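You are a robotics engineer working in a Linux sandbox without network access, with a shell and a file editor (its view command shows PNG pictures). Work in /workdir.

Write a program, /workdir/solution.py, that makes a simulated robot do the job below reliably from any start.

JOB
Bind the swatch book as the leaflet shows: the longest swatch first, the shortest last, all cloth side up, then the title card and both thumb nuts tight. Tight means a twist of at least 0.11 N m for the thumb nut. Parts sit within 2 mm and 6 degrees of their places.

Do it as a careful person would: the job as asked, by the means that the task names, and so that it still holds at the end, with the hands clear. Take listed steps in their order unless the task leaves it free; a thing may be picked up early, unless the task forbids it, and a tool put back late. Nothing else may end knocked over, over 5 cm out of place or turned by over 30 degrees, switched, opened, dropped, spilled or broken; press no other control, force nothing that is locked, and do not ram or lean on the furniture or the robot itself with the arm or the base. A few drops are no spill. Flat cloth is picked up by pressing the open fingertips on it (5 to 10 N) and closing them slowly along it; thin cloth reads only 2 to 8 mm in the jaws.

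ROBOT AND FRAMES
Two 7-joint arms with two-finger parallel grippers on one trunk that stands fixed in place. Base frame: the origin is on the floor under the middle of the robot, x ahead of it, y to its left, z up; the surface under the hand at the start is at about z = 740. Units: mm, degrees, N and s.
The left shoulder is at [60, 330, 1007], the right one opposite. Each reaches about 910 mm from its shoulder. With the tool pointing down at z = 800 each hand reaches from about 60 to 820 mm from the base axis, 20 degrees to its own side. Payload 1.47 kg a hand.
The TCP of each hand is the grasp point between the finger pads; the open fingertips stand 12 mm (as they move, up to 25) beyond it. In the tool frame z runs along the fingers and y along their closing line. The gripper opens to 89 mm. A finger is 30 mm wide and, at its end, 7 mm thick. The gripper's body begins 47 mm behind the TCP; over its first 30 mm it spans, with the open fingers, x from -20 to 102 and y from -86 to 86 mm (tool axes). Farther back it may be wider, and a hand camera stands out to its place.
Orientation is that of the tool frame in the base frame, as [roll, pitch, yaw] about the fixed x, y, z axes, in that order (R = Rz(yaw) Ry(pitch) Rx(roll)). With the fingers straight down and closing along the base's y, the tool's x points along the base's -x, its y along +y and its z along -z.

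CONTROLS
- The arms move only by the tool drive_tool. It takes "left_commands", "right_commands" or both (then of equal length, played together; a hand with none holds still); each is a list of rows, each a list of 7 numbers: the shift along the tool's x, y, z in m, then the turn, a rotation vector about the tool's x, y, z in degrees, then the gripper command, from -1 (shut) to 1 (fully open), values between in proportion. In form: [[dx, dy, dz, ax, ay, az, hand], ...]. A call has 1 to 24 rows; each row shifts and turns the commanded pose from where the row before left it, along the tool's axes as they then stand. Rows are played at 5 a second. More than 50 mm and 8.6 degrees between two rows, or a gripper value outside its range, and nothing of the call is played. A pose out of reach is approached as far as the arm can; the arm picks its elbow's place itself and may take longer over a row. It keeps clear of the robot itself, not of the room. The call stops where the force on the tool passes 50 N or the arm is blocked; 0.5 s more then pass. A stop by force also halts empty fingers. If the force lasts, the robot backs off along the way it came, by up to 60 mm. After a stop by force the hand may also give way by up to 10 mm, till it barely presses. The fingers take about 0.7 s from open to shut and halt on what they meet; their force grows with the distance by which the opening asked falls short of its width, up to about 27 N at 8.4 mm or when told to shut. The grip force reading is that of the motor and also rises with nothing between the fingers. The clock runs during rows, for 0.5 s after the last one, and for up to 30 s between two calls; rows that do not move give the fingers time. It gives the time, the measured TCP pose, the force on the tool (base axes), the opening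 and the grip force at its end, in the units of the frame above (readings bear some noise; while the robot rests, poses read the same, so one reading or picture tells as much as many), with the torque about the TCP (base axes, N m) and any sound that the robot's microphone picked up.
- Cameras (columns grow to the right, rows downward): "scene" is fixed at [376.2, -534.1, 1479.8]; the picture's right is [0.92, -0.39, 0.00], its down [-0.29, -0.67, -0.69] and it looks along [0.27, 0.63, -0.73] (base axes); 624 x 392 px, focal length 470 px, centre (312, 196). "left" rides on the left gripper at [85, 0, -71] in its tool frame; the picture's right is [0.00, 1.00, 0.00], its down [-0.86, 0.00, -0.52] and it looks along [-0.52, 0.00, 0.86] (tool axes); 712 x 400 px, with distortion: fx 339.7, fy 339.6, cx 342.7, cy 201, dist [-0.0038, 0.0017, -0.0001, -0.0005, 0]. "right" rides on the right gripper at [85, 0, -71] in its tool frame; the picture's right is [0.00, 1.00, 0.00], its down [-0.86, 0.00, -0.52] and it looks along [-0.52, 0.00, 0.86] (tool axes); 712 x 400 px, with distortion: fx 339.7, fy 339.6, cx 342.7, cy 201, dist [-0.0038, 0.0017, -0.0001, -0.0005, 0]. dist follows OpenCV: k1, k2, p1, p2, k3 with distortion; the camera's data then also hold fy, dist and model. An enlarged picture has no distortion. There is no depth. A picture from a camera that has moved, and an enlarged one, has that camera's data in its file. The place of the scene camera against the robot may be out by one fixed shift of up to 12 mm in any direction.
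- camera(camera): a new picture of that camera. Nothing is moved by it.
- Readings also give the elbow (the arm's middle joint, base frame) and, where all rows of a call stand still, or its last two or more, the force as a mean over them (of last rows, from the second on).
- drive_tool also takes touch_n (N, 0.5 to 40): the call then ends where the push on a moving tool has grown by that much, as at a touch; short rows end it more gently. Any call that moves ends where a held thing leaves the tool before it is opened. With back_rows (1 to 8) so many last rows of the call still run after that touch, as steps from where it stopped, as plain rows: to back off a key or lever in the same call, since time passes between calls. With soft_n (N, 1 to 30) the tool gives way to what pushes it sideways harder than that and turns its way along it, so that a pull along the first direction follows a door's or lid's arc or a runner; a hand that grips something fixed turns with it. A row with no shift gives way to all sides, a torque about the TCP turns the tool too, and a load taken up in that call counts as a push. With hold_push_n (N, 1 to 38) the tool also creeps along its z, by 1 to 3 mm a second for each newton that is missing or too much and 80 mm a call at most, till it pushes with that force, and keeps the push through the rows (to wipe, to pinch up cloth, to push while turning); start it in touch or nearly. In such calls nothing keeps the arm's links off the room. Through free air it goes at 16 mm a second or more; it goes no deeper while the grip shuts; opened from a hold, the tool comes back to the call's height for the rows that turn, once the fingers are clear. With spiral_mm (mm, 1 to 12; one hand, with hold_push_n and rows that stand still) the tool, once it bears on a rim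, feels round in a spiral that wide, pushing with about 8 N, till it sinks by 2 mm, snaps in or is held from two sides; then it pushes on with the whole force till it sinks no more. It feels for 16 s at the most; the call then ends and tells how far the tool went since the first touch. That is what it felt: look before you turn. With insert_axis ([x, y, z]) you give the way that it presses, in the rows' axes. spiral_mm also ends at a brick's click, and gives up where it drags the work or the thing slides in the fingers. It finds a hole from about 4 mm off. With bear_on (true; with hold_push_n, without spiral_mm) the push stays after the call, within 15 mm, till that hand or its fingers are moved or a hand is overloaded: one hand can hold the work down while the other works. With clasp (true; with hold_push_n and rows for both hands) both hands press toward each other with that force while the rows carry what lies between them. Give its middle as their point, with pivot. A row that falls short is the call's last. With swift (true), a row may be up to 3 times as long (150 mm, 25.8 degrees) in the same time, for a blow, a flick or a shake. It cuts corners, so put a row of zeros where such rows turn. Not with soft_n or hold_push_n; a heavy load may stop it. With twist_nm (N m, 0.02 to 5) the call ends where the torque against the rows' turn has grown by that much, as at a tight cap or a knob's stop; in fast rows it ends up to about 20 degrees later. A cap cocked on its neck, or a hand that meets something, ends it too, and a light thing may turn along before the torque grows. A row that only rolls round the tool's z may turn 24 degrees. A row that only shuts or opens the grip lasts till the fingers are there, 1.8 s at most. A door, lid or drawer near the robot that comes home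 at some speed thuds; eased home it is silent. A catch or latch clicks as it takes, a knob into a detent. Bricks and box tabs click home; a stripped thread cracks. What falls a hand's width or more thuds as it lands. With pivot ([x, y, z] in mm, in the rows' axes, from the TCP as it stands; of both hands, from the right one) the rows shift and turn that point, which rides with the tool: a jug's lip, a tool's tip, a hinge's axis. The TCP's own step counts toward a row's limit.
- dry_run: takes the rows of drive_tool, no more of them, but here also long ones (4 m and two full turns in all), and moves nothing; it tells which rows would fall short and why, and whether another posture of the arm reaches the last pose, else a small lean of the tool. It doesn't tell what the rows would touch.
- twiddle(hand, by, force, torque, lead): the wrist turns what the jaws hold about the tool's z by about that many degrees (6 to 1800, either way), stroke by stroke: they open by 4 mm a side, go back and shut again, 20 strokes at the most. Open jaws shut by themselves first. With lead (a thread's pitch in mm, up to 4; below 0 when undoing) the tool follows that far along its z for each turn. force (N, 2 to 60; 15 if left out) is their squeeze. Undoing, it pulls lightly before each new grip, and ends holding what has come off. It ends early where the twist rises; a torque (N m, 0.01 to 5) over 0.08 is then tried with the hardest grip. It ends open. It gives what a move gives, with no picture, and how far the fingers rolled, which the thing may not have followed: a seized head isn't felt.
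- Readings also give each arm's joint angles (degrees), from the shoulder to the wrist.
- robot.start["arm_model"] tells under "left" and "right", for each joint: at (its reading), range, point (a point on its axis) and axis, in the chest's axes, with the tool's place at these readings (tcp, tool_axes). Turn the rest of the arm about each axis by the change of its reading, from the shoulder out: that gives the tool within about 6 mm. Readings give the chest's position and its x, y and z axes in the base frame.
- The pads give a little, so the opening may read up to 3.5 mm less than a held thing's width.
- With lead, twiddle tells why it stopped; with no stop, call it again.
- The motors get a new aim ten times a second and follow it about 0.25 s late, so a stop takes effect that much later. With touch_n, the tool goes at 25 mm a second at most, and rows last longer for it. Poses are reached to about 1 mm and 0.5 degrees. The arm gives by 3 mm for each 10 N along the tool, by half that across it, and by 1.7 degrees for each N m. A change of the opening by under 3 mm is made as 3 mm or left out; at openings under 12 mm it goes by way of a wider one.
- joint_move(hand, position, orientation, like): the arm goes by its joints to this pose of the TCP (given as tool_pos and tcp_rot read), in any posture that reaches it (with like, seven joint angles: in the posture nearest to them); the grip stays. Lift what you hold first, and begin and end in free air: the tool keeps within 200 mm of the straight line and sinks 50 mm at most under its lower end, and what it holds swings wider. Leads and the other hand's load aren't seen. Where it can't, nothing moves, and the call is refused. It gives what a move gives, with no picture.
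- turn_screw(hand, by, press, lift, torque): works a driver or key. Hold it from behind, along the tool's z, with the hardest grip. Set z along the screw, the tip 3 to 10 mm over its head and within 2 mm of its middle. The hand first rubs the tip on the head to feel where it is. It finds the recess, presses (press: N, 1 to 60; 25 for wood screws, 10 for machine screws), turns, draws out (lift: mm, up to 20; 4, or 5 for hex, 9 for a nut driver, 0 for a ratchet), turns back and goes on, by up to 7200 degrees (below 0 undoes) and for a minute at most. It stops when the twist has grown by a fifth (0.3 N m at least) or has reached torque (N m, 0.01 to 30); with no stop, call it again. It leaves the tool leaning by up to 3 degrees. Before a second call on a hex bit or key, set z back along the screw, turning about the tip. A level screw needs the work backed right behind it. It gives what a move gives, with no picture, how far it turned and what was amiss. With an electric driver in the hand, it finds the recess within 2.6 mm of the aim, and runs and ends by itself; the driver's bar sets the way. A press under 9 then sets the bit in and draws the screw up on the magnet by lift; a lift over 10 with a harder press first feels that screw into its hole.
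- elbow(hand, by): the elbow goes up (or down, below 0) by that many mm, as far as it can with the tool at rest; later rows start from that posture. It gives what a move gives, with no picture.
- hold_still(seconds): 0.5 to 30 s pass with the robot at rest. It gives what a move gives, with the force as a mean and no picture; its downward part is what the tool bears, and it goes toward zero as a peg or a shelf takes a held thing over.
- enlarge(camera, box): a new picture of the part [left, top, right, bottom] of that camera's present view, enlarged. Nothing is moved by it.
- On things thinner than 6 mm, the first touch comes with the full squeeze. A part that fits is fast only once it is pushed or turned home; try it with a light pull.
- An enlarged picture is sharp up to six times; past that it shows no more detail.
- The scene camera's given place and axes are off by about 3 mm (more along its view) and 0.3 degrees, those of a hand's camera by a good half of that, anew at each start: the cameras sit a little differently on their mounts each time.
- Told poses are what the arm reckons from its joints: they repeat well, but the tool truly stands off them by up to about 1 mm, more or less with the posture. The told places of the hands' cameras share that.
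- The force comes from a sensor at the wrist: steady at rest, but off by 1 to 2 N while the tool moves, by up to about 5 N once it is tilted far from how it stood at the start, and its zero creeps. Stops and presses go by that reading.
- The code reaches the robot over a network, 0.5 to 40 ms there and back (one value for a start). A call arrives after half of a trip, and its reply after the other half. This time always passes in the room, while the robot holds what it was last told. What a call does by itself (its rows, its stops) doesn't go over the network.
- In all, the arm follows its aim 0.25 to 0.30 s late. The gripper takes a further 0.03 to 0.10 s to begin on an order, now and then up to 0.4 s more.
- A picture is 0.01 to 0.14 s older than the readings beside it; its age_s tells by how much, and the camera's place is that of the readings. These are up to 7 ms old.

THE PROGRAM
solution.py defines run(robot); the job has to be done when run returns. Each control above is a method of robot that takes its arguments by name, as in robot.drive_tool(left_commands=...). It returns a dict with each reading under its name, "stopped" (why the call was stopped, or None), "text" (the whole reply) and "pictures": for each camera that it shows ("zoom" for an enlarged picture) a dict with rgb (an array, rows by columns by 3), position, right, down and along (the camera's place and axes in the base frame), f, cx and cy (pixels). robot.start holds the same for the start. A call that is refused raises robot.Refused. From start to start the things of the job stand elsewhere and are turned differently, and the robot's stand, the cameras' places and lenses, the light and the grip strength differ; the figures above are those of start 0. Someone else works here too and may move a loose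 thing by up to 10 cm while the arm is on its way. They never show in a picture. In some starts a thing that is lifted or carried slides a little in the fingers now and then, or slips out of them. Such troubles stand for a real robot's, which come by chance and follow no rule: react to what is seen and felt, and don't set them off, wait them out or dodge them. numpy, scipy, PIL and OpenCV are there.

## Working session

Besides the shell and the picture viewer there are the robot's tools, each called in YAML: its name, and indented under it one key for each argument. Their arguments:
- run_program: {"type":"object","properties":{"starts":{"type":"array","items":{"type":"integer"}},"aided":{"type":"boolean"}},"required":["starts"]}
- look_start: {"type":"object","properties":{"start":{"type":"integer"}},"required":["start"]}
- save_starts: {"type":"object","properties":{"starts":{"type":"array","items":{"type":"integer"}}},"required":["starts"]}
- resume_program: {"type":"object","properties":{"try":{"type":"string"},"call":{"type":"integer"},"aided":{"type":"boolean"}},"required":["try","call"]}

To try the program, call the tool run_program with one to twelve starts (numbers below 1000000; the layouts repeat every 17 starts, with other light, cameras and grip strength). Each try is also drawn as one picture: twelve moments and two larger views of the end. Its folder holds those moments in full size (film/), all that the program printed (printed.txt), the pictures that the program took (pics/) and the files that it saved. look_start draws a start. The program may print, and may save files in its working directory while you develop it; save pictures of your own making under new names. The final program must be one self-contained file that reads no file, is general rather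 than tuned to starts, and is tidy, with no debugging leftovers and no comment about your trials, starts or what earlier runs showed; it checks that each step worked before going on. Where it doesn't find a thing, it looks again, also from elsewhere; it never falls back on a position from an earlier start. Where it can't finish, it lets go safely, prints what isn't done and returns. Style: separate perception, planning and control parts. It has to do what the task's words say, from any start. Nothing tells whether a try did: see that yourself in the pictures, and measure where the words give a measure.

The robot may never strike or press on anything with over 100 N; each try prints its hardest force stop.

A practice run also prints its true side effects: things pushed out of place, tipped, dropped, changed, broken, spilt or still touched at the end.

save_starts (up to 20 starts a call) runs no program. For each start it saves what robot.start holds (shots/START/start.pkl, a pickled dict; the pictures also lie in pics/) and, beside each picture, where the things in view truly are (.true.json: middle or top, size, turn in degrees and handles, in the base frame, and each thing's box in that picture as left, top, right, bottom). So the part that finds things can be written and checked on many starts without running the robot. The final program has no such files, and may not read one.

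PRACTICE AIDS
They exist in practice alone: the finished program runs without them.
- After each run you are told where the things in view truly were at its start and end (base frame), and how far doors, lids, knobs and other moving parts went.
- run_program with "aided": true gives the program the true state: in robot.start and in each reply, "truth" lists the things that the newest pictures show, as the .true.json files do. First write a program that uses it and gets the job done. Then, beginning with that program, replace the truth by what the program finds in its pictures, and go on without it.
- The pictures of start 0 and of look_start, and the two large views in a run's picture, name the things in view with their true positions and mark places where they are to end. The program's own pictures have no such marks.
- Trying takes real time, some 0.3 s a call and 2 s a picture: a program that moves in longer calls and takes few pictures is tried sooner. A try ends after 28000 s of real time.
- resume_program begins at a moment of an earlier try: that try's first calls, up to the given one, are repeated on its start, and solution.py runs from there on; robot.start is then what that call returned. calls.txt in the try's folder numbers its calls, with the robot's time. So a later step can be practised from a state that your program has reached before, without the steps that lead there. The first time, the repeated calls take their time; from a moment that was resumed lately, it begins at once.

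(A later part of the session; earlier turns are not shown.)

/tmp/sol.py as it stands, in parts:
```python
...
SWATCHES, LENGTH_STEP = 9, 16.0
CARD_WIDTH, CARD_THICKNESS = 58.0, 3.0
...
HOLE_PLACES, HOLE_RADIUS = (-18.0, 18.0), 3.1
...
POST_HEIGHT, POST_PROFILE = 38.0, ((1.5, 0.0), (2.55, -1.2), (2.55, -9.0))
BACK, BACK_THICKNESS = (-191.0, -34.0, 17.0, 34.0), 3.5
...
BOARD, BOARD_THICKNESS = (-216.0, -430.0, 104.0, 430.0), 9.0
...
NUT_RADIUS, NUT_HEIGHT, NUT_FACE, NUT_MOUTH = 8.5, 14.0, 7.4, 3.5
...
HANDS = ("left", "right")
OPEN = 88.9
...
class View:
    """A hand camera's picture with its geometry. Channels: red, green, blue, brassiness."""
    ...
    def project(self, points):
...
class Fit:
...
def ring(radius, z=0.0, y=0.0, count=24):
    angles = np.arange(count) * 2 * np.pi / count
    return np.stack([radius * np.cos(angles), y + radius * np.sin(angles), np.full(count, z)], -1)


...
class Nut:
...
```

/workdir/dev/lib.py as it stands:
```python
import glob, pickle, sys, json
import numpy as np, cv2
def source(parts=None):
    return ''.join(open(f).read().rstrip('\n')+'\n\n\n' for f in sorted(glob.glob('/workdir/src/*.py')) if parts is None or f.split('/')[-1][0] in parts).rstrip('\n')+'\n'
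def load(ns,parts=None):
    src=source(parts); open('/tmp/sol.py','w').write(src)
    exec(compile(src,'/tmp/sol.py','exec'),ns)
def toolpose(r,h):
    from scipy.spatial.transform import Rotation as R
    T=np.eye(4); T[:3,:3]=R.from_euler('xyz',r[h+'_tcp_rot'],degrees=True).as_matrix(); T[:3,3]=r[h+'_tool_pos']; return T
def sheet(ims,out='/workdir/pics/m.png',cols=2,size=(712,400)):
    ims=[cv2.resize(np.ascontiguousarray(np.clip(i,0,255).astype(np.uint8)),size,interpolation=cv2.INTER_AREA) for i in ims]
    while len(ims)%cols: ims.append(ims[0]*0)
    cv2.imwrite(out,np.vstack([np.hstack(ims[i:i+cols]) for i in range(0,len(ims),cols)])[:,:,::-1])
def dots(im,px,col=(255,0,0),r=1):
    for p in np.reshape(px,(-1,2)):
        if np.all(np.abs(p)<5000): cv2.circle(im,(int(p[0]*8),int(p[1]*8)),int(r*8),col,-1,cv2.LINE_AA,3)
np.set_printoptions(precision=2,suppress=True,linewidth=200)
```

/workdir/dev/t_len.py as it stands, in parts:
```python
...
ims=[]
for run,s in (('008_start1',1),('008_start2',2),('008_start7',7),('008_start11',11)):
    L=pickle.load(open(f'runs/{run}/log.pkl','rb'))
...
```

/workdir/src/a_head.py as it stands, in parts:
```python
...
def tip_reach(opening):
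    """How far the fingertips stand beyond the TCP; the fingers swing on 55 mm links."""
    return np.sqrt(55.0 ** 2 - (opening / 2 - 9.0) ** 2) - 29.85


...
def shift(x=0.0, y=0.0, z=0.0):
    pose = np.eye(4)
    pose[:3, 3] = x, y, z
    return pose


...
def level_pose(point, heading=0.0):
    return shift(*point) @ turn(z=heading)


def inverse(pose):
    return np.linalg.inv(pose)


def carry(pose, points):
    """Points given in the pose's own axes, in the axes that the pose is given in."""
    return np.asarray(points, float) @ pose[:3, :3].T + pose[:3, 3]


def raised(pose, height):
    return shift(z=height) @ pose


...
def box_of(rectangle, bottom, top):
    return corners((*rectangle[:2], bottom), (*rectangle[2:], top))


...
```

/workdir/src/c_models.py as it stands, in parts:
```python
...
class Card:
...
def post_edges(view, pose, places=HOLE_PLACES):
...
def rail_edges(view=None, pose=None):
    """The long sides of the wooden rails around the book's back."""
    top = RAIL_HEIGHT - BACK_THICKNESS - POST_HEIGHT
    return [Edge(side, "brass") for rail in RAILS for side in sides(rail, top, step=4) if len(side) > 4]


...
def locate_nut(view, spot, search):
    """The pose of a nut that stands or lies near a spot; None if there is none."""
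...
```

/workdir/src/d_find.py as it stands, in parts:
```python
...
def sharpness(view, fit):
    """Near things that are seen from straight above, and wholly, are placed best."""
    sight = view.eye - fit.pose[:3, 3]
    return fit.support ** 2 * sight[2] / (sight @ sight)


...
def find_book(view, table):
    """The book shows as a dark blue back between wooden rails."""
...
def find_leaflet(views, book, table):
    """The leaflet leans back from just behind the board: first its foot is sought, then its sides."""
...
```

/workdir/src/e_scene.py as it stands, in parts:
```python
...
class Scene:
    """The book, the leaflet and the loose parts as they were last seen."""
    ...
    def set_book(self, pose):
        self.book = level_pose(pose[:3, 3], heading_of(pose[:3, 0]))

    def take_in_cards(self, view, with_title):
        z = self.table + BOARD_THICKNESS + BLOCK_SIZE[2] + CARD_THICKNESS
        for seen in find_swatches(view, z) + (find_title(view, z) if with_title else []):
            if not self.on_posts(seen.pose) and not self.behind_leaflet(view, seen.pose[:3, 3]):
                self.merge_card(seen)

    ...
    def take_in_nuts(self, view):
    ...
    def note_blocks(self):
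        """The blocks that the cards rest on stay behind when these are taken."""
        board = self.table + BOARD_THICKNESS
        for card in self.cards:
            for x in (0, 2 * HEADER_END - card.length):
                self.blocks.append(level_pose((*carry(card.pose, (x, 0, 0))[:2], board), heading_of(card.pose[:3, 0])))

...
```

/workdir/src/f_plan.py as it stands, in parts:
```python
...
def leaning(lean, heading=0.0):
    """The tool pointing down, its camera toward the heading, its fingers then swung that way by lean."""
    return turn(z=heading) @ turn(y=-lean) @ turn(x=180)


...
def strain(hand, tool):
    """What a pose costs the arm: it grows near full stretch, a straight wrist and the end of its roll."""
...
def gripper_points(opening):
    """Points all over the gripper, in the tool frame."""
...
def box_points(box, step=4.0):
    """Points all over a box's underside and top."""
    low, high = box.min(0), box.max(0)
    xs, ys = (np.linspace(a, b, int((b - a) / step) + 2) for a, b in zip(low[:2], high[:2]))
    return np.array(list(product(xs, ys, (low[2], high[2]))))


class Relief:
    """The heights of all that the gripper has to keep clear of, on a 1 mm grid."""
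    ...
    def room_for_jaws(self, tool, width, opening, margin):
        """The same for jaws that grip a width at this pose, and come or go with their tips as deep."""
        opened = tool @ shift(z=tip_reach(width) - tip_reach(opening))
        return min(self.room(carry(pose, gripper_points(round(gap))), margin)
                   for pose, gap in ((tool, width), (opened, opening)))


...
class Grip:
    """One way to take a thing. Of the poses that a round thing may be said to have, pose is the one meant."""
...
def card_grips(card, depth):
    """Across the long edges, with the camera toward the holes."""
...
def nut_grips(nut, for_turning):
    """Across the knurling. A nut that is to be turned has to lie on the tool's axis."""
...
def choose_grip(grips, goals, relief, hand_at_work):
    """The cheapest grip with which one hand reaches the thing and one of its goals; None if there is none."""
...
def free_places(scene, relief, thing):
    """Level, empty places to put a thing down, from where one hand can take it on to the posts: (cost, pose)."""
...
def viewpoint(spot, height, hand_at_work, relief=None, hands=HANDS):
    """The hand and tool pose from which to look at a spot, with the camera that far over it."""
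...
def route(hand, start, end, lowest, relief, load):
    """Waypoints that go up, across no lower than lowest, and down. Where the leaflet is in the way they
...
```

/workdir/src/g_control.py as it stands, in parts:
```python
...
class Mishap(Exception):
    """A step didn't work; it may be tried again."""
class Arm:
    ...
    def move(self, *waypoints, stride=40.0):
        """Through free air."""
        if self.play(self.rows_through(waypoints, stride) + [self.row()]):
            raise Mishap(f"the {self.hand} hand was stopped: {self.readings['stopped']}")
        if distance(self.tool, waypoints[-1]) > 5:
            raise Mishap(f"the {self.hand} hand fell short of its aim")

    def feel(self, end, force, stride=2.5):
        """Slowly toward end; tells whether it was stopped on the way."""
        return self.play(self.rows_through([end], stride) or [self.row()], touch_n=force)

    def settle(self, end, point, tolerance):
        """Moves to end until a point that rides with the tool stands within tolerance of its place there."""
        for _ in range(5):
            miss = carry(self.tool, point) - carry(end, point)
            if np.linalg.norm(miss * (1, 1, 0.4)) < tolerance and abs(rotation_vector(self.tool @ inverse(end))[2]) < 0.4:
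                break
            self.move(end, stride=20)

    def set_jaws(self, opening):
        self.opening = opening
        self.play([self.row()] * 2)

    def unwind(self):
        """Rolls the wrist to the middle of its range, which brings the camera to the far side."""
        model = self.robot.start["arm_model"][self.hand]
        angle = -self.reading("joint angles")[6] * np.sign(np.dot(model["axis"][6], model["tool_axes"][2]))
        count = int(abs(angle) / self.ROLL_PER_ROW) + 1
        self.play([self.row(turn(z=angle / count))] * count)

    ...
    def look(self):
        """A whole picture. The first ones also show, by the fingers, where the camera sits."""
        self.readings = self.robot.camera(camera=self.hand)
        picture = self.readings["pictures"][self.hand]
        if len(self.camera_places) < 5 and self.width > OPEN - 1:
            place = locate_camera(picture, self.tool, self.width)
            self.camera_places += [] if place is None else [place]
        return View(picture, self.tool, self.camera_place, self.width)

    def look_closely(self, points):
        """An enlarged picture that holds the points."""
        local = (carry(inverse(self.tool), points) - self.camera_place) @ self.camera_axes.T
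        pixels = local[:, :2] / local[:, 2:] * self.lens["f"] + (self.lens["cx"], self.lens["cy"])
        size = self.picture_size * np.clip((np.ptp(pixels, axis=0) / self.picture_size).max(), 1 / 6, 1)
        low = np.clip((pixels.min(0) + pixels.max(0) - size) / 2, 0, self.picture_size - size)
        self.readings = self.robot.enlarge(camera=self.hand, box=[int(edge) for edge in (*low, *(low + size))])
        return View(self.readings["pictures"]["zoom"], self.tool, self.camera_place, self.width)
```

```bash
cd /workdir; cat > src/h_job.py <<'EOF'
# ======================================================================================
# The job
# ======================================================================================

PARKING = {"left": (330, 500, 1000), "right": (330, -500, 1000)}
TABLE_SPOTS = ((620, 190), (620, -50), (620, 430), (470, 190), (470, -200))     # in the base frame
BOARD_SPOTS = ((-50, 0), (-50, 290), (80, 120), (80, -220), (-50, -290))        # in the book's frame
FURTHER_SPOTS = ((-130, -190), (-50, -520), (-250, -450), (-250, -150), (-250, 150), (-130, 190), (-50, 520),
                 (-250, 450), (80, 400), (80, -450))
SURVEY_HEIGHT, CARRY_HEIGHT = 310.0, 72.0     # over the table
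TOUCH = 6.0
TIGHT = 0.15
TRIES = 6


class Unfinished(Exception):
    """The job can't be brought to its end."""


class Workplace:
    """Both arms and what they have seen. One arm works at a time; the other waits aside."""

    def __init__(self, robot):
        self.scene = Scene()
        self.arms = {hand: Arm(robot, hand) for hand in HANDS}
        self.arm = None
        self.held = self.grip = None

    # ---- getting about

    def prepare(self):
        for self.arm in self.arms.values():
            self.arm.unwind()
            self.park()

    def park(self):
        self.travel(self.arm.hand, shift(*PARKING[self.arm.hand]) @ leaning(0))

    def relief(self, *without):
        return Relief(self.scene, (self.held, *without)) if self.scene.leaflet is not None else None

    def travel(self, hand, tool):
        if hand != self.arm.hand:
            self.park()
            self.arm = self.arms[hand]
        load = gripper_points(round(self.arm.width))
        if self.held:
            load = np.vstack([load, carry(inverse(self.grip.hold), box_points(self.held.box))])
        self.arm.move(*route(hand, self.arm.tool, tool, self.scene.table + CARRY_HEIGHT, self.relief(), load))

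    # ---- looking

    def views(self, spots, height=SURVEY_HEIGHT):
        """Pictures from over those of the spots that a hand can look at."""
        for spot in spots:
            place = viewpoint(np.array([*spot[:2], self.scene.table]), height, self.arm.hand, self.relief())
            if place:
                self.arms[place[0]].opening = OPEN
                self.travel(*place)
                yield self.arm.look()

    def around_book(self, spots):
        return [carry(self.scene.book, (*spot, 0)) for spot in spots]

    def sight_posts(self, view, search, places=HOLE_PLACES):
        """Takes the book's pose anew from its posts; tells whether they showed."""
        loose = (3, 3, 3, 0.1, 0.1, 2) if len(places) > 1 else (3, 3, 0.3, 0.1, 0.1, 0.05)
        pose = locate(view, lambda *at: post_edges(*at, places), self.scene.book, search, loose, 0.55)
        if pose is not None:
            self.scene.set_book(pose)
        return pose is not None

    def find_the_book(self):
        scene = self.scene
        for view in self.views(TABLE_SPOTS):
            pose = find_book(view, scene.table)
            if pose is None:
                continue
            scene.set_book(pose)
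            tool = scene.book @ shift(-30, 0, 50) @ leaning(10)
            self.travel(min(HANDS, key=lambda hand: strain(hand, tool) + (hand != self.arm.hand)), tool)
            if self.sight_posts(self.arm.look_closely(carry(scene.book, box_of((-20, -38, 20, 38), -10, 0))), 9):
                scene.table = scene.book[2, 3] - POST_HEIGHT - BACK_THICKNESS - BOARD_THICKNESS
                return
        raise Unfinished("the book's back and its posts were not found")

    def survey(self):
        scene = self.scene
        self.find_the_book()
        views = list(self.views(self.around_book(BOARD_SPOTS)))
        scene.leaflet = find_leaflet(views, scene.book, scene.table)
        for view in views:
            scene.take_in_cards(view, with_title=True)
        for view in views:
            scene.take_in_nuts(view)
        self.search(lambda: len(scene.swatches) == SWATCHES and len(scene.cards) == SWATCHES + 1, "every card",
                    self.around_book(FURTHER_SPOTS + BOARD_SPOTS))
        scene.note_blocks()

    def take_in(self, view):
        self.scene.take_in_cards(view, with_title=not any(card.is_title for card in self.scene.bound))
        self.scene.take_in_nuts(view)

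    def measure_swatches(self):
        """Looks from straight above at each swatch whose tail hasn't shown yet."""
        for card in [card for card in self.scene.cards if not card.length]:
            spots = [carry(card.pose, (x, y, 0)) for x, y in ((-60, 0), (-30, 70), (-90, -70))]
            for view in self.views(spots, 0.85 * SURVEY_HEIGHT) if card in self.scene.cards else ():
                self.take_in(view)
                if card.length or card not in self.scene.cards:
                    break
            else:
                self.scene.cards = [other for other in self.scene.cards if other is not card]

    def search(self, found, what, spots):
        """Looks at one spot after another until found() holds."""
        views = self.views(spots)
        while True:
            self.measure_swatches()
            if found():
                return
            view = next(views, None)
            if view is None:
                raise Unfinished(f"{what} could not be found")
            self.take_in(view)

    def spots_from(self, point):
        """Where to seek a thing that was last at a point: there, around it, then everywhere."""
        everywhere = self.around_book(BOARD_SPOTS + FURTHER_SPOTS)
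        return [point, *(point + ring(110, count=4)), *sorted(everywhere, key=lambda p: np.linalg.norm(p - point))]

    def confirm(self, thing):
        """Takes the pose of a thing under the hand anew, and notes what lies around it."""
        view = self.arm.look()
        if isinstance(thing, Card):
            pose = locate(view, thing.edges, thing.pose, 9, (4, 4, 3, 3, 3, 4), 0.65)
        else:
            pose = locate_nut(view, thing.pose[:3, 3], 9)
        if pose is None:
            self.lose(thing)
            raise Mishap(f"{thing.name} is no longer where it was")
        thing.pose, thing.sharpness = pose, sharpness(view, Fit(pose, 1.0))
        self.take_in(view)

    def lose(self, thing):
        thing.sharpness = 0.0
        self.scene.nuts = [nut for nut in self.scene.nuts if nut is not thing]

    # ---- taking and putting down

    def pick_up(self, thing, plan):
        """plan() gives a grip for the scene as it is known; it is asked again after a look from close by."""
        grip, looked_with = plan(), None
        while grip.hand != looked_with and grip.hand is not None:
            self.arms[grip.hand].opening = OPEN
            self.travel(grip.hand, raised(grip.tool, LOOK_HEIGHT))
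            self.confirm(thing)
            looked_with, grip = grip.hand, plan() if looked_with is None else replace(grip, pose=thing.pose)
        arm = self.arm
        arm.opening = grip.opening
        opened = grip.tool @ shift(z=tip_reach(grip.width) - tip_reach(grip.opening))
        above = raised(opened, grip.depth + 5)
        arm.move(raised(opened, LOOK_HEIGHT - 10), above)
        arm.settle(above, np.zeros(3), 1.0)
        to_the_ground = 1.5 * (grip.depth < 4)
        touched = arm.feel(raised(opened, -to_the_ground), TOUCH)
        lost = arm.tool[2, 3] - opened[2, 3] + 0.4 if touched else 0.0
        if grip.depth - lost < grip.least_depth - 1:
            raise Mishap(f"the fingers met something beside {thing.name}")
        arm.move(raised(grip.tool, lost))
        hold = inverse(grip.pose) @ raised(grip.tool, arm.tool[2, 3] - grip.tool[2, 3])
        arm.set_jaws(0)
        self.held, self.grip = thing, replace(grip, hold=hold)
        if not self.still_held():
            raise Mishap(f"the jaws missed {thing.name}")

    def still_held(self):
        return -4.5 < self.arm.width - self.grip.width < 1.5

    def held_pose(self):
        return self.arm.tool @ inverse(self.grip.hold)

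    def let_go(self):
        """Opens the jaws a little and draws the hand straight up."""
        self.held.pose, self.held = self.held_pose(), None
        self.arm.set_jaws(self.grip.opening)
        self.arm.move(raised(self.arm.tool, 40))

    def lowest_tool(self, pose):
        """The tool's pose that brings the held thing to a pose, or as near over it as the fingers fit."""
        tool = pose @ self.grip.hold
        room = self.relief().room_for_jaws(tool, self.grip.width, self.grip.opening, 2)
        return raised(tool, max(FINGER_GAP - room, 0))

    def put_down(self, pose):
        thing, tool = self.held, self.lowest_tool(pose)
        self.travel(self.arm.hand, raised(tool, 10))
        self.arm.feel(raised(tool, -1), TOUCH / 2)
        self.let_go()
        thing.pose = pose if isinstance(thing, Card) else level_pose(pose[:3, 3])
        thing.sharpness = 1e-6

    def recover(self):
        """After a mishap: the hand comes up, and what it still holds is laid on a free place."""
        thing = self.held
        if thing and not self.still_held():
            self.lose(thing)
            self.let_go()
        elif thing:
            self.arm.move(raised(self.arm.tool, 10))
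            places = free_places(self.scene, self.relief(), thing)
            self.put_down(min(places, key=lambda p: p[0] + strain(self.arm.hand, p[1] @ self.grip.hold))[1])
        else:
            self.arm.move(raised(self.arm.tool, 10))


class Binder(Workplace):
    """The steps of the job."""

    def persist(self, step, *arguments):
        for _ in range(TRIES):
            try:
                if self.held:
                    self.recover()
                return step(*arguments)
            except Mishap as mishap:
                print(f"Trying again: {mishap}.")
                last = mishap
        raise Unfinished(str(last))

    def fetch(self, thing, grips, goals):
        """Takes a thing with a grip that reaches a goal. Where no hand can, it is first set down elsewhere."""
        def plan():
            relief, hand = self.relief(thing), self.arm.hand
            grip = choose_grip(grips(True), goals, relief, hand)
            grip = grip or choose_grip(grips(False), free_places(self.scene, relief, thing), relief, hand)
            if not grip:
                raise Mishap(f"there is no room to take {thing.name}")
            return grip

        for _ in range(3):
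            self.pick_up(thing, plan)
            if any(self.grip.goal is goal for _, goal in goals):
                return
            self.put_down(self.grip.goal)
        raise Mishap(f"no hand brings {thing.name} to the posts")

    # ---- cards

    def bind(self, card):
        scene = self.scene
        self.search(lambda: card.sharpness > 0, card.name, self.spots_from(card.pose[:3, 3]))
        depth = min(7.0, -scene.stack_top - FINGER_GAP - 3)
        self.fetch(card, lambda _: card_grips(card, depth), [(0, scene.book @ shift(-12, 0, 0))])
        if not any(self.thread(card) for _ in range(3)):
            raise Mishap(f"{card.name} would not go onto the posts")
        self.let_go()
        seat = scene.book @ shift(z=scene.stack_top + CARD_THICKNESS)
        pose = self.sight_card(card, seat, 5)
        miss = None if pose is None else inverse(seat) @ pose
        if miss is None or np.linalg.norm(miss[:3, 3]) > 2.2:
            self.lose(card)
            raise Mishap(f"{card.name} doesn't lie on the stack")
        card.pose = pose
        scene.cards.remove(card)
        scene.bound.append(card)

    def sight_card(self, card, guess, search):
        view = self.arm.look_closely(carry(guess, box_of((-30, -38, 20, 38), 0, 0)))
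        return locate(view, card.edges, guess, search, (3, 3, 3, 2, 4, 2), 0.5)

    def thread(self, card):
        """Lowers the held card over both posts; tells whether they came through its holes."""
        scene, arm, grip = self.scene, self.arm, self.grip
        self.travel(arm.hand, scene.book @ shift(-25, 0, 11) @ grip.hold)
        view = arm.look_closely(carry(scene.book, box_of((-50, -36, 10, 36), -6, 11)))
        pose = locate(view, card.edges, self.held_pose(), 7, (3, 1, 3, 1, 4, 1), 0.5)
        if pose is None or not self.still_held():
            raise Mishap(f"{card.name} doesn't show in the jaws")
        if not self.sight_posts(view, 5):
            raise Mishap("the posts don't show")
        grip.hold = inverse(pose) @ arm.tool
        arm.settle(scene.book @ shift(z=CARD_THICKNESS + 5) @ grip.hold, inverse(grip.hold)[:3, 3], 0.6)
        end = self.lowest_tool(scene.book @ shift(z=scene.stack_top + CARD_THICKNESS))
        arm.feel(end, TOUCH)
        pose = self.sight_card(card, self.held_pose(), 5)
        place = None if pose is None else carry(inverse(scene.book), pose[:3, 3])
        return place is not None and np.linalg.norm(place[:2]) < 2.5 and place[2] < 0.5

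    # ---- nuts

    def close(self, y):
        scene = self.scene
        post = carry(scene.book, (0, y, 0))
        self.search(lambda: scene.nuts, Nut.name, self.spots_from(post))
        nut = min(scene.nuts, key=lambda nut: np.linalg.norm(nut.pose[:3, 3] - post))
        goals = [(0, scene.book @ shift(0, y, NUT_HEIGHT / 2))]
        self.fetch(nut, lambda final: nut_grips(nut, final) if nut.upright or not final else (), goals)
        self.set_on_post(nut, y)

    def set_on_post(self, nut, y):
        scene, arm, grip = self.scene, self.arm, self.grip
        self.travel(arm.hand, scene.book @ shift(-22, y, NUT_HEIGHT / 2 + 5) @ grip.hold)
        view = arm.look_closely(carry(scene.book, box_of((-32, y - 14, 6, y + 14), -6, 19)))
        pose = locate(view, Nut.edges, self.held_pose(), 4, (2, 0.3, 0.7, 0.5, 3, 0.1), 0.3)
        if pose is None or not self.still_held():
            raise Mishap(f"{nut.name} doesn't show in the jaws")
        if not self.sight_posts(view, 4, (y,)):
            raise Mishap("the post doesn't show")
        grip.hold = inverse(pose) @ arm.tool
        on_tip = scene.book @ shift(0, y, NUT_HEIGHT / 2) @ grip.hold
        arm.settle(raised(on_tip, 4), inverse(grip.hold)[:3, 3], 0.6)
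        raise Unfinished("so far")

    def work(self):
        self.prepare()
        self.survey()
        for card in sorted(self.scene.cards, key=lambda card: -card.length):
            self.persist(self.bind, card)
        for y in HOLE_PLACES:
            self.persist(self.close, y)
        self.park()


def run(robot):
    binder = Binder(robot)
    try:
        binder.work()
    except (Unfinished, Mishap, robot.Refused) as trouble:
        print(f"Not done: {trouble}.")
EOF
cat > dev/footer.py <<'EOF'


# ---------------- development logging ----------------
import pickle as _pk, time as _tm, traceback as _tb, functools as _ft
np.set_printoptions(precision=2, suppress=True, linewidth=250)
_LOG = []; _S = {'n': 0, 'truth': {}, 'b': None}
def _fmt(v):
    if isinstance(v, np.ndarray) and v.shape == (4, 4):
        return '<%s|%s>' % (' '.join('%.2f' % a for a in v[:3, 3]), ' '.join('%.1f' % a for a in Rotation.from_matrix(v[:3, :3]).as_euler('xyz', degrees=True)))
    if isinstance(v, Card): return 'Card(%s %s)' % (None if v.length is None else round(float(v.length)), _fmt(v.pose) if v.pose is not None else None)
    if isinstance(v, Nut): return 'Nut(%s)' % _fmt(v.pose)
    if isinstance(v, Grip): return 'Grip(%s tool%s d%.1f o%.0f c%.1f goal%s)' % (v.hand, _fmt(v.tool), v.depth, v.opening, v.cost, _fmt(v.goal))
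    if isinstance(v, Fit): return 'Fit(%s %.2f)' % (_fmt(v.pose), v.support)
    if isinstance(v, (float, np.floating)): return '%.2f' % v
    if isinstance(v, (bool, np.bool_, int, str, type(None))): return str(v)
    if isinstance(v, (list, tuple)) and len(v) < 13: return '[' + ', '.join(_fmt(a) for a in v) + ']'
    return '.'
class _Robot:
    def __init__(s, r): s._r = r; s.start = r.start; s.Refused = r.Refused
    def __getattr__(s, name):
        f = getattr(s._r, name)
        def call(**kw):
            r = f(**kw); _S['n'] += 1
            h = kw.get('hand') or kw.get('camera') or ('left' if 'left_commands' in kw else 'right')
            for t in r.get('truth') or []: _S['truth'][t['name']] = t
            opts = {k: v for k, v in kw.items() if not k.endswith('commands')}
            extra = [l for l in r['text'].split('\n') if l.strip() and not l.startswith(('left_', 'right_', 'chest', 'time_s', 'left joints', 'right joints', 'truth', 'stopped', 'picture'))] if name not in ('camera', 'enlarge') else ''
            print('   #%d %s %s %s t%s' % (_S['n'], name, h, opts or len(kw.get(h + '_commands', [])), r.get('time_s')), r.get(h + '_tool_pos'), r.get(h + '_tcp_rot'), 'F', r.get(h + '_force'), 'w', r.get(h + '_width'), 'q6', (r.get(h + '_joint angles') or [0] * 7)[5:], (r.get('stopped') or ''), extra or '')
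            if name in ('camera', 'enlarge'):
                p = dict(list(r['pictures'].values())[0]); p['jpg'] = cv2.imencode('.png', np.asarray(p.pop('rgb')))[1]
                b = _S['b']
                _LOG.append((_S['n'], h, p, {k: v for k, v in r.items() if k not in ('pictures', 'text')}, b.arms[h].camera_place if b else None))
            return r
        return call
def _trace(owner, name, show_args=True):
    f = owner[name] if isinstance(owner, dict) else getattr(owner, name)
    @_ft.wraps(f)
    def g(*a, **k):
        t = _tm.process_time()
        if not isinstance(owner, dict): print('>', name, ' '.join(_fmt(x) for x in a[1:]))
        r = f(*a, **k)
        if r is not None or isinstance(owner, dict): print('  =', name, ' '.join(x for x in map(_fmt, a) if x != '.') if isinstance(owner, dict) and show_args else '', '->', _fmt(r), '(%.1fs)' % (_tm.process_time() - t))
        return r
    if isinstance(owner, dict): owner[name] = g
    else: setattr(owner, name, g)
for _n in ('locate', 'locate_nut', 'choose_grip', 'find_book', 'find_leaflet', 'find_swatches', 'find_title', 'find_nuts'): _trace(globals(), _n)
for _c in (Workplace, Binder):
    for _n in ('survey', 'confirm', 'pick_up', 'let_go', 'put_down', 'recover', 'bind', 'thread', 'close', 'set_on_post', 'tighten', 'search'):
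        if _n in vars(_c): _trace(_c, _n)
_fit = fit_edges
def fit_edges(*a, **k):
    r = _fit(*a, **k); _S['support'] = r.support; return r
_locate = locate
def locate(*a, **k):
    r = _locate(*a, **k); print('    support %.2f' % _S['support']); return r
_init = Workplace.__init__
def _i(s, *a): _init(s, *a); _S['b'] = s
Workplace.__init__ = _i
_survey = Workplace.survey
def _sv(s):
    _survey(s)
    print('SCENE table %.2f' % s.scene.table, _fmt(s.scene.book), _fmt(s.scene.leaflet))
    for t in s.scene.cards + s.scene.nuts: print('SCENE', _fmt(t))
Workplace.survey = _sv
_run = run
def run(robot):
    try: _run(_Robot(robot))
    except Exception: print('CRASH', _tb.format_exc())
    _pk.dump(_LOG, open('log.pkl', 'wb'))
    for _ in range(60): print()
    print('END', _S['n'], 'calls')
EOF
cat > dev/build.py <<'EOF'
import sys; sys.path.insert(0,'/workdir/dev')
from lib import source
src=source()
if 'final' not in sys.argv: src+=open('/workdir/dev/footer.py').read()
for a in sys.argv[1:]:
    if a.endswith('.py'): src+='\n'+open(a).read()
compile(src,'solution.py','exec')
open('/workdir/solution.py','w').write(src); print(len(src.split('\n')),'lines')
EOF
python dev/build.py; python -c "import solution"; python -m pyflakes solution.py 2>&1 | head; python - <<'EOF'
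import pickle
s=pickle.load(open('/workdir/shots/0/start.pkl','rb'))
print(s.keys()); print(s['arm_model']['left'])
EOF
```

```text
1445 lines
python3.13: No module named pyflakes
dict_keys(['stopped', 'text', 'time_s', 'left_tool_pos', 'left_tcp_rot', 'left_force', 'left_ft_torque', 'left_width', 'left_finger_force', 'left_joint angles', 'left_elbow', 'right_tool_pos', 'right_tcp_rot', 'right_force', 'right_ft_torque', 'right_width', 'right_finger_force', 'right_joint angles', 'right_elbow', 'chest position', 'chest axes', 'pictures', 'arm_model'])
{'at': [38.85, -16.91, -14.25, 116.32, -4.16, 80.15, -154.04], 'range': [[-175.0, 175.0], [-116.0, 118.0], [-175.0, 175.0], [-3.0, 181.0], [-175.0, 175.0], [-95.0, 178.0], [-175.0, 175.0]], 'point': [[60.0, 330.0, 0.0], [60.0, 330.0, 0.0], [-6.4, 383.5, 280.3], [39.6, 363.0, 295.1], [357.6, 214.9, 312.5], [357.6, 214.9, 312.5], [425.9, 181.7, 215.5]], 'axis': [[0.0, 0.0, -1.0], [0.6273, 0.7788, 0.0], [0.2266, -0.1825, -0.9567], [0.4245, 0.9026, -0.0716], [-0.8862, 0.4304, 0.1715], [0.4368, 0.8996, -0.0001], [0.0004, -0.0001, 1.0]], 'slides': [False, False, False, False, False, False, False], 'tcp': [425.8, 181.7, 65.7], 'tool_axes': [[-1.0, -0.0011, 0.0004], [-0.0011, 1.0, 0.0001], [-0.0004, 0.0001, -1.0]]}
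```

run_program:
  starts: [0]
  aided: true

```text
start 0: the program ran to its end; ended at 14 s after 6 calls; force stops 0; side effects: none; picture: runs/009_start0/film.png
truly, at the start (base frame, mm): red swatch middle [634.0, -68.0, 758.0], turned -88.0 degrees; green swatch middle [642.0, 426.0, 758.0], turned -91.0 degrees; cream swatch middle [640.0, 244.0, 758.0], turned -89.0 degrees; blue swatch middle [628.0, -247.0, 758.0], turned -88.0 degrees; yellow swatch middle [626.0, 25.0, 758.0], turned -91.0 degrees; purple swatch middle [624.0, 514.0, 758.0], turned -89.0 degrees; teal swatch middle [622.0, -157.0, 758.0], turned -88.0 degrees; orange swatch middle [575.0, 335.0, 758.0], turned -91.0 degrees; pink swatch middle [713.0, 334.0, 758.0], turned -89.0 degrees; title card middle [762.0, 24.0, 758.0], turned -90.0 degrees; thumb nut middle [750.0, -123.0, 756.0], turned -96.0 degrees; thumb nut middle [765.0, -22.0, 756.0], turned 91.0 degrees; book back middle [628.0, 134.0, 770.0], turned -90.0 degrees; swatch work board middle [659.0, 134.0, 748.0], turned -90.0 degrees
truly, at the end (base frame, mm): red swatch middle [634.0, -68.0, 758.0], turned -88.0 degrees; green swatch middle [642.0, 426.0, 758.0], turned -91.0 degrees; cream swatch middle [640.0, 244.0, 758.0], turned -89.0 degrees; blue swatch middle [628.0, -247.0, 758.0], turned -88.0 degrees; yellow swatch middle [626.0, 25.0, 758.0], turned -91.0 degrees; purple swatch middle [624.0, 514.0, 758.0], turned -89.0 degrees; teal swatch middle [622.0, -157.0, 758.0], turned -88.0 degrees; orange swatch middle [575.0, 335.0, 758.0], turned -91.0 degrees; pink swatch middle [713.0, 334.0, 758.0], turned -89.0 degrees; title card middle [762.0, 24.0, 758.0], turned -90.0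 degrees; thumb nut middle [750.0, -123.0, 756.0], turned -96.0 degrees; thumb nut middle [765.0, -22.0, 756.0], turned 91.0 degrees; book back middle [628.0, 134.0, 770.0], turned -90.0 degrees; swatch work board middle [659.0, 134.0, 748.0], turned -90.0 degrees; swatch book leaflet middle [932.0, 146.0, 873.0], turned -91.0 degrees
   #1 drive_tool left 8 t2.2 [425.6, 181.6, 1072.6] [179.9, 0.1, -25.6] F [0.0, -0.1, 0.0] w 88.8 q6 [80.1, -4.4]  
   #2 drive_tool left 10 t4.9 [331.8, 501.2, 999.9] [-179.8, -0.2, -0.4] F [0.0, -0.3, 0.2] w 88.8 q6 [72.5, -18.9]  
   #3 drive_tool right 7 t6.9 [412.8, -209.6, 1042.4] [-179.9, 0.2, 41.4] F [0.0, -0.2, 0.4] w 88.8 q6 [76.8, -13.0]  
   #4 drive_tool right 9 t9.3 [331.0, -500.2, 999.8] [180.0, -0.1, 0.5] F [0.3, -0.6, -0.2] w 88.8 q6 [78.7, -5.7]  
> survey 
   #5 drive_tool right 20 t14.1 [564.3, 189.6, 947.5] [179.9, -30.0, -0.3] F [-0.2, 0.0, 0.3] w 88.8 q6 [52.2, 65.7]  
   #6 camera right {'camera': 'right'} tNone None None F None w None q6 [0, 0]  
CRASH Traceback (most recent call last):
  File "solution.py", line 1440, in run
    try: _run(_Robot(robot))
         ~~~~^^^^^^^^^^^^^^^
  File "solution.py", line 1371, in run
    binder.work()
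    ~~~~~~~~~~~^^
  File "solution.py", line 1360, in work
    self.survey()
    ~~~~~~~~~~~^^
  File "solution.py", line 1434, in _sv
    _survey(s)
    ~~~~~~~^^^
  File "solution.py", line 1414, in g
    r = f(*a, **k)
  File "solution.py", line 1132, in survey
    self.find_the_book()
    ~~~~~~~~~~~~~~~~~~^^
  File "solution.py", line 1118, in find_the_book
    for view in self.views(TABLE_SPOTS):
                ~~~~~~~~~~^^^^^^^^^^^^^
  File "solution.py", line 1103, in views
    yield self.arm.look()
          ~~~~~~~~~~~~~^^
  File "solution.py", line 1029, in look
    if len(self.camera_places) < 5 and self.width > OPEN - 1:
                                       ^^^^^^^^^^
  File "solution.py", line 968, in width
    return self.reading("width")
           ~~~~~~~~~~~~^^^^^^^^^
  File "solution.py", line 958, in reading
    return self.readings[f"{self.hand}_{name}"]
           ~~~~~~~~~~~~~^^^^^^^^^^^^^^^^^^^^^^^
KeyError: 'right_width'





























































END 6 calls
```

```bash
cd /workdir; python - <<'EOF'
import re
p='src/g_control.py'; s=open(p).read()
s=s.replace('''        self.readings = self.robot.camera(camera=self.hand)
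        picture = self.readings["pictures"][self.hand]
''','''        picture = self.robot.camera(camera=self.hand)["pictures"][self.hand]
''')
s=s.replace('''        self.readings = self.robot.enlarge(camera=self.hand, box=[int(edge) for edge in (*low, *(low + size))])
        return View(self.readings["pictures"]["zoom"], self.tool, self.camera_place, self.width)''','''        reply = self.robot.enlarge(camera=self.hand, box=[int(edge) for edge in (*low, *(low + size))])
        return View(reply["pictures"]["zoom"], self.tool, self.camera_place, self.width)''')
open(p,'w').write(s)
p='dev/footer.py'; s=open(p).read()
s=s.replace("{k: v for k, v in r.items() if k not in ('pictures', 'text')}, b.arms[h].camera_place if b else None))","{k: v for k, v in b.arms[h].readings.items() if k not in ('pictures', 'text', 'arm_model')}, b.arms[h].camera_place, r.get('truth')))\n                print('    told mount', carry(inverse(b.arms[h].tool), p['position']), 'used', b.arms[h].camera_place)")
s=s.replace("    for _ in range(60): print()\n","    for _ in range(400): print('          ')\n")
open(p,'w').write(s)
EOF
python dev/build.py
```

```text
1445 lines
```

run_program:
  starts: [0]
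  aided: true

```text
start 0: the program ran to its end; ended at 30 s after 15 calls; force stops 0; side effects: none; picture: runs/010_start0/film.png
truly, at the start (base frame, mm): red swatch middle [634.0, -68.0, 758.0], turned -88.0 degrees; green swatch middle [642.0, 426.0, 758.0], turned -91.0 degrees; cream swatch middle [640.0, 244.0, 758.0], turned -89.0 degrees; blue swatch middle [628.0, -247.0, 758.0], turned -88.0 degrees; yellow swatch middle [626.0, 25.0, 758.0], turned -91.0 degrees; purple swatch middle [624.0, 514.0, 758.0], turned -89.0 degrees; teal swatch middle [622.0, -157.0, 758.0], turned -88.0 degrees; orange swatch middle [575.0, 335.0, 758.0], turned -91.0 degrees; pink swatch middle [713.0, 334.0, 758.0], turned -89.0 degrees; title card middle [762.0, 24.0, 758.0], turned -90.0 degrees; thumb nut middle [750.0, -123.0, 756.0], turned -96.0 degrees; thumb nut middle [765.0, -22.0, 756.0], turned 91.0 degrees; book back middle [628.0, 134.0, 770.0], turned -90.0 degrees; swatch work board middle [659.0, 134.0, 748.0], turned -90.0 degrees
truly, at the end (base frame, mm): red swatch middle [634.0, -68.0, 758.0], turned -88.0 degrees; green swatch middle [642.0, 426.0, 758.0], turned -91.0 degrees; cream swatch middle [640.0, 244.0, 758.0], turned -89.0 degrees; blue swatch middle [628.0, -247.0, 758.0], turned -88.0 degrees; yellow swatch middle [626.0, 25.0, 758.0], turned -91.0 degrees; purple swatch middle [624.0, 514.0, 758.0], turned -89.0 degrees; teal swatch middle [622.0, -157.0, 758.0], turned -88.0 degrees; orange swatch middle [575.0, 335.0, 758.0], turned -91.0 degrees; pink swatch middle [713.0, 334.0, 758.0], turned -89.0 degrees; title card middle [762.0, 24.0, 758.0], turned -90.0 degrees; thumb nut middle [750.0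, -123.0, 756.0], turned -96.0 degrees; thumb nut middle [765.0, -22.0, 756.0], turned 91.0 degrees; book back middle [628.0, 134.0, 770.0], turned -90.0 degrees; swatch work board middle [659.0, 134.0, 748.0], turned -90.0 degrees

          
          
          
          
          
          
          
          
          
          
          
          
          
          
          
          
          
          
          
          
          
          
          
          
          
          
          
          
          
          
          
          
          
          
          
          
          
          
          
          
          
          
          
          
          
          
          
          
          
          
          
          
          
          
          
          
          
          
          
          
          
          
          
          
          
          
          
          
          
          
          
          
          
          
          
          
          
          
          
          
          
          
          
          
          
          
          
          
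          
          
          
          
          
          
          
          
          
          
          
          
          
          
          
          
          
          
          
          
          
          
          
          
          
          
          
          
          
          
          
          
          
          
          
          
          
          
          
          
          
          
          
          
          
          
          
          
          
          
          
          
          
          
          
          
          
          
          
          
          
          
          
          
          
          
          
          
          
          
          
          
          
          
          
          
          
          
          
          
          
          
          
          
          
          
          
          
          
          
          
          
          
          
          
          
          
          
          
          
          
          
          
          
          
          
          
          
          
          
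          
          
          
          
          
          
          
          
          
          
          
          
          
          
          
          
          
          
          
          
          
          
          
          
          
          
          
          
END 15 calls
```

```bash
cd /workdir; python - <<'EOF'
p='dev/footer.py'; s=open(p).read()
s=s.replace("_LOG = [];","import builtins as _bi\n_TXT = []\ndef print(*a):\n    line = ' '.join(map(str, a)); _TXT.append(line)\n    if line.startswith(('CRASH', 'END', 'Trying', 'Not done', 'The book', '!')): _bi.print(line[:1500])\n_LOG = [];")
s=s.replace("    for _ in range(400): print('          ')\n","    open('log.txt', 'w').write('\\n'.join(_TXT) + '\\n')\n")
open(p,'w').write(s)
EOF
python dev/build.py; grep -v '^ *$' runs/010_start0/printed.txt | cut -c1-250
```

```text
1450 lines
   #1 drive_tool left 8 t2.2 [425.5, 181.3, 1072.6] [179.9, 0.1, -25.7] F [0.2, -0.3, 0.0] w 88.8 q6 [80.1, -4.5]  
   #2 drive_tool left 10 t4.9 [330.9, 500.7, 999.6] [180.0, -0.1, -0.3] F [0.0, -0.2, 0.2] w 88.8 q6 [72.6, -18.9]  
   #3 drive_tool right 7 t6.8 [413.1, -209.8, 1042.9] [-179.9, 0.2, 41.4] F [-0.1, -0.4, 0.5] w 88.8 q6 [76.9, -12.9]  
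   #4 drive_tool right 9 t9.2 [331.3, -500.2, 999.4] [-179.8, 0.0, 0.4] F [0.6, -0.3, 0.0] w 88.8 q6 [78.7, -5.7]  
> survey 
   #5 drive_tool right 20 t13.9 [561.5, 190.4, 945.2] [179.7, -30.2, 0.0] F [0.3, -0.1, 0.4] w 88.8 q6 [51.8, 66.2]  
   #6 camera right {'camera': 'right'} tNone None None F None w None q6 [0, 0]  
    told mount [ 84.81  -0.13 -70.97] used [ 85.    0.  -70.5]
  = locate <713.30 135.25 790.50|0.0 0.0 0.0> 5 [5, 5, 0.20, 0.10, 0.10, 3] 0.75 -> None (0.0s)
    support 0.49
  = locate <701.30 -47.75 790.50|0.0 0.0 -3.0> 5 [5, 5, 0.20, 0.10, 0.10, 3] 0.75 -> None (0.0s)
    support 0.21
  = locate <701.30 402.25 790.50|0.0 0.0 0.0> 5 [5, 5, 0.20, 0.10, 0.10, 3] 0.75 -> None (0.0s)
    support 0.17
  = find_book 740.00 -> None (0.3s)
   #7 drive_tool right 8 t16.5 [596.7, -51.3, 954.5] [-179.9, -19.9, 0.0] F [0.2, 0.0, 0.0] w 88.8 q6 [42.3, 38.6]  
   #8 camera right {'camera': 'right'} tNone None None F None w None q6 [0, 0]  
    told mount [ 84.91  -0.52 -70.62] used [ 85.08   1.21 -70.41]
  = locate <715.39 131.05 790.50|0.0 0.0 0.0> 5 [5, 5, 0.20, 0.10, 0.10, 3] 0.75 -> None (0.0s)
    support 0.31
  = locate <700.39 -249.95 790.50|0.0 0.0 0.0> 5 [5, 5, 0.20, 0.10, 0.10, 3] 0.75 -> None (0.0s)
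    support 0.30
  = locate <703.39 212.05 790.50|0.0 0.0 0.0> 5 [5, 5, 0.20, 0.10, 0.10, 3] 0.75 -> None (0.0s)
    support 0.35
  = find_book 740.00 -> None (0.4s)
   #9 drive_tool right 15 t21.4 [329.5, -498.0, 999.7] [-180.0, -0.2, -0.3] F [0.4, -0.4, 0.1] w 88.8 q6 [74.7, -12.6]  
   #10 drive_tool left 8 t23.6 [597.9, 429.9, 954.2] [-179.9, -19.9, 0.1] F [-0.2, 0.7, 0.4] w 88.8 q6 [35.5, -17.7]  
   #11 camera left {'camera': 'left'} tNone None None F None w None q6 [0, 0]  
    told mount [ 85.31   0.38 -70.26] used [ 85.    0.  -70.5]
  = locate <715.89 134.13 790.50|0.0 0.0 0.0> 5 [5, 5, 0.20, 0.10, 0.10, 3] 0.75 -> None (0.0s)
    support 0.51
  = locate <703.89 518.13 790.50|0.0 0.0 0.0> 5 [5, 5, 0.20, 0.10, 0.10, 3] 0.75 -> None (0.0s)
    support 0.24
  = locate <703.89 215.13 790.50|0.0 0.0 0.0> 5 [5, 5, 0.20, 0.10, 0.10, 3] 0.75 -> None (0.0s)
    support 0.24
  = find_book 740.00 -> None (0.4s)
   #12 drive_tool left 9 t26.4 [446.6, 190.6, 954.9] [180.0, -20.0, 0.1] F [0.1, 0.6, 0.4] w 88.8 q6 [36.9, 30.5]  
   #13 camera left {'camera': 'left'} tNone None None F None w None q6 [0, 0]  
    told mount [ 85.69   0.2  -70.23] used [ 84.23  -0.36 -70.82]
  = find_book 740.00 -> None (0.3s)
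   #14 drive_tool left 11 t29.7 [446.2, -200.4, 955.1] [180.0, -20.0, 0.1] F [0.5, 0.6, 0.5] w 88.8 q6 [62.6, 75.3]  
   #15 camera left {'camera': 'left'} tNone None None F None w None q6 [0, 0]  
    told mount [ 85.53   0.4  -70.39] used [ 84.21  -0.32 -70.82]
  = find_book 740.00 -> None (0.3s)
Not done: the book's back and its posts were not found.
END 15 calls
```

```bash
cd /workdir; cat >> dev/lib.py <<'EOF'
def runlog(folder):
    out={}
    for e in pickle.load(open(f'/workdir/runs/{folder}/log.pkl','rb')):
        n,h,p,r,place=e[:5]; p=dict(p); p['rgb']=cv2.imdecode(p.pop('jpg'),1)
        out[n]=dict(hand=h,picture=p,readings=r,place=place,truth=e[5] if len(e)>5 else None,tool=e[6] if len(e)>6 else toolpose(r,h),width=r[h+'_width'])
    return out
def overlay(view,edges_poses,k=1,crop=None):
    im=np.ascontiguousarray(np.clip(view.image[...,:3]*1.3,0,255).astype(np.uint8))
    im=cv2.resize(im,None,fx=k,fy=k,interpolation=cv2.INTER_CUBIC)
    cols=[(255,0,0),(0,255,0),(0,255,255),(255,0,255)]
    for i,(edges,pose) in enumerate(edges_poses):
        for e in edges: dots(im,(view.project(e.points@pose[:3,:3].T+pose[:3,3])+0.5)*k-0.5,cols[i%4],1)
    return im
EOF
cat > /tmp/t.py <<'EOF'
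import sys; sys.path.insert(0,'/workdir/dev')
from lib import *; load(globals(),'abcd')
L=runlog('010_start0'); e=L[6]
v=View(e['picture'],e['tool'],e['place'],e['width'])
im=overlay(v,[(rail_edges(),level_pose((714.5,134,790.5)))],3)
cv2.imwrite('pics/m.png',im[200:1100,400:1400,::-1])
for f in ('008_start1','007_start0'):
  for tag,p,r,t in pickle.load(open(f'runs/{f}/log.pkl','rb'))[:14]:
    h='left' if np.linalg.norm(np.subtract(p['position'],r['left_tool_pos']))<130 else 'right'
    print(tag,carry(inverse(toolpose(r,h)),p['position']),p.get('age_s'), np.array(p['along'])@toolpose(r,h)[:3,:3]*100)
print(e['picture'].keys(), e['picture']['position'], e['picture']['along'])
EOF
python /tmp/t.py
```

```text
survey left [ 84.65   0.45 -70.5 ] 0.043 [-51.78  -0.12  85.54]
survey left [ 84.75   0.1  -70.78] 0.049 [-51.68  -0.05  85.61]
survey left [ 84.56   0.3  -70.87] 0.023 [-51.75   0.04  85.57]
survey left [ 84.56   0.3  -70.56] 0.042 [-51.72   0.05  85.58]
survey left [ 84.78   0.19 -70.35] 0.04 [-51.74   0.03  85.57]
survey left [ 84.4    0.27 -70.6 ] 0.028 [-51.84  -0.03  85.51]
cal left [ 85.02   0.38 -70.25] 0.05 [-51.79  -0.    85.54]
cal left [ 84.68  -0.27 -70.25] 0.04 [-51.64  -0.1   85.64]
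cal left [ 85.28   0.33 -70.25] 0.041 [-51.67  -0.15  85.61]
cal left [ 85.23  -0.48 -70.15] 0.043 [-51.76  -0.13  85.57]
cal left [ 85.77   0.2  -70.6 ] 0.034 [-51.67  -0.12  85.62]
cal left [ 84.62   0.2  -70.72] 0.052 [-51.72   0.    85.59]
cal left [ 84.49   0.38 -70.26] 0.037 [-51.72  -0.12  85.59]
posts [ 84.55   0.15 -70.7 ] 0.043 [-51.71  -0.02  85.59]
survey [ 85.47   0.28 -70.2 ] 0.078 [-51.81  -0.09  85.53]
survey [ 85.34   0.36 -70.14] 0.085 [-51.83   0.02  85.52]
survey [ 85.5    0.36 -70.3 ] 0.086 [-51.8   -0.06  85.53]
survey [ 85.34   0.26 -70.25] 0.084 [-51.84   0.03  85.51]
survey [ 84.84  -0.17 -70.75] 0.066 [-51.68   0.1   85.61]
survey [ 84.57   0.11 -70.73] 0.082 [-51.7    0.11  85.6 ]
survey [ 84.79   0.   -70.87] 0.087 [-51.72   0.1   85.59]
survey [ 84.95   0.11 -70.6 ] 0.094 [-51.72   0.09  85.59]
red [ 85.3    0.32 -70.48] 0.077 [-51.74  -0.01  85.57]
gripped [ 85.61   0.35 -70.26] 0.085 [-51.79  -0.05  85.53]
lifted [ 85.23   0.43 -70.4 ] 0.092 [-51.77  -0.02  85.55]
liftedz [ 85.23   0.43 -70.4 ] 0.089 [-51.78  -0.02  85.55]
scene [ 443.22 -459.94 -478.36] 0.063 [-65.13 -24.02  71.98]
hover [ 85.53   0.2  -70.07] 0.074 [-51.75  -0.05  85.57]
dict_keys(['position', 'right', 'down', 'along', 'f', 'cx', 'cy', 'fy', 'dist', 'model', 'age_s', 'rgb']) [ 599.1  190.9 1049.2] [-0.02 -0.   -1.  ]
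```

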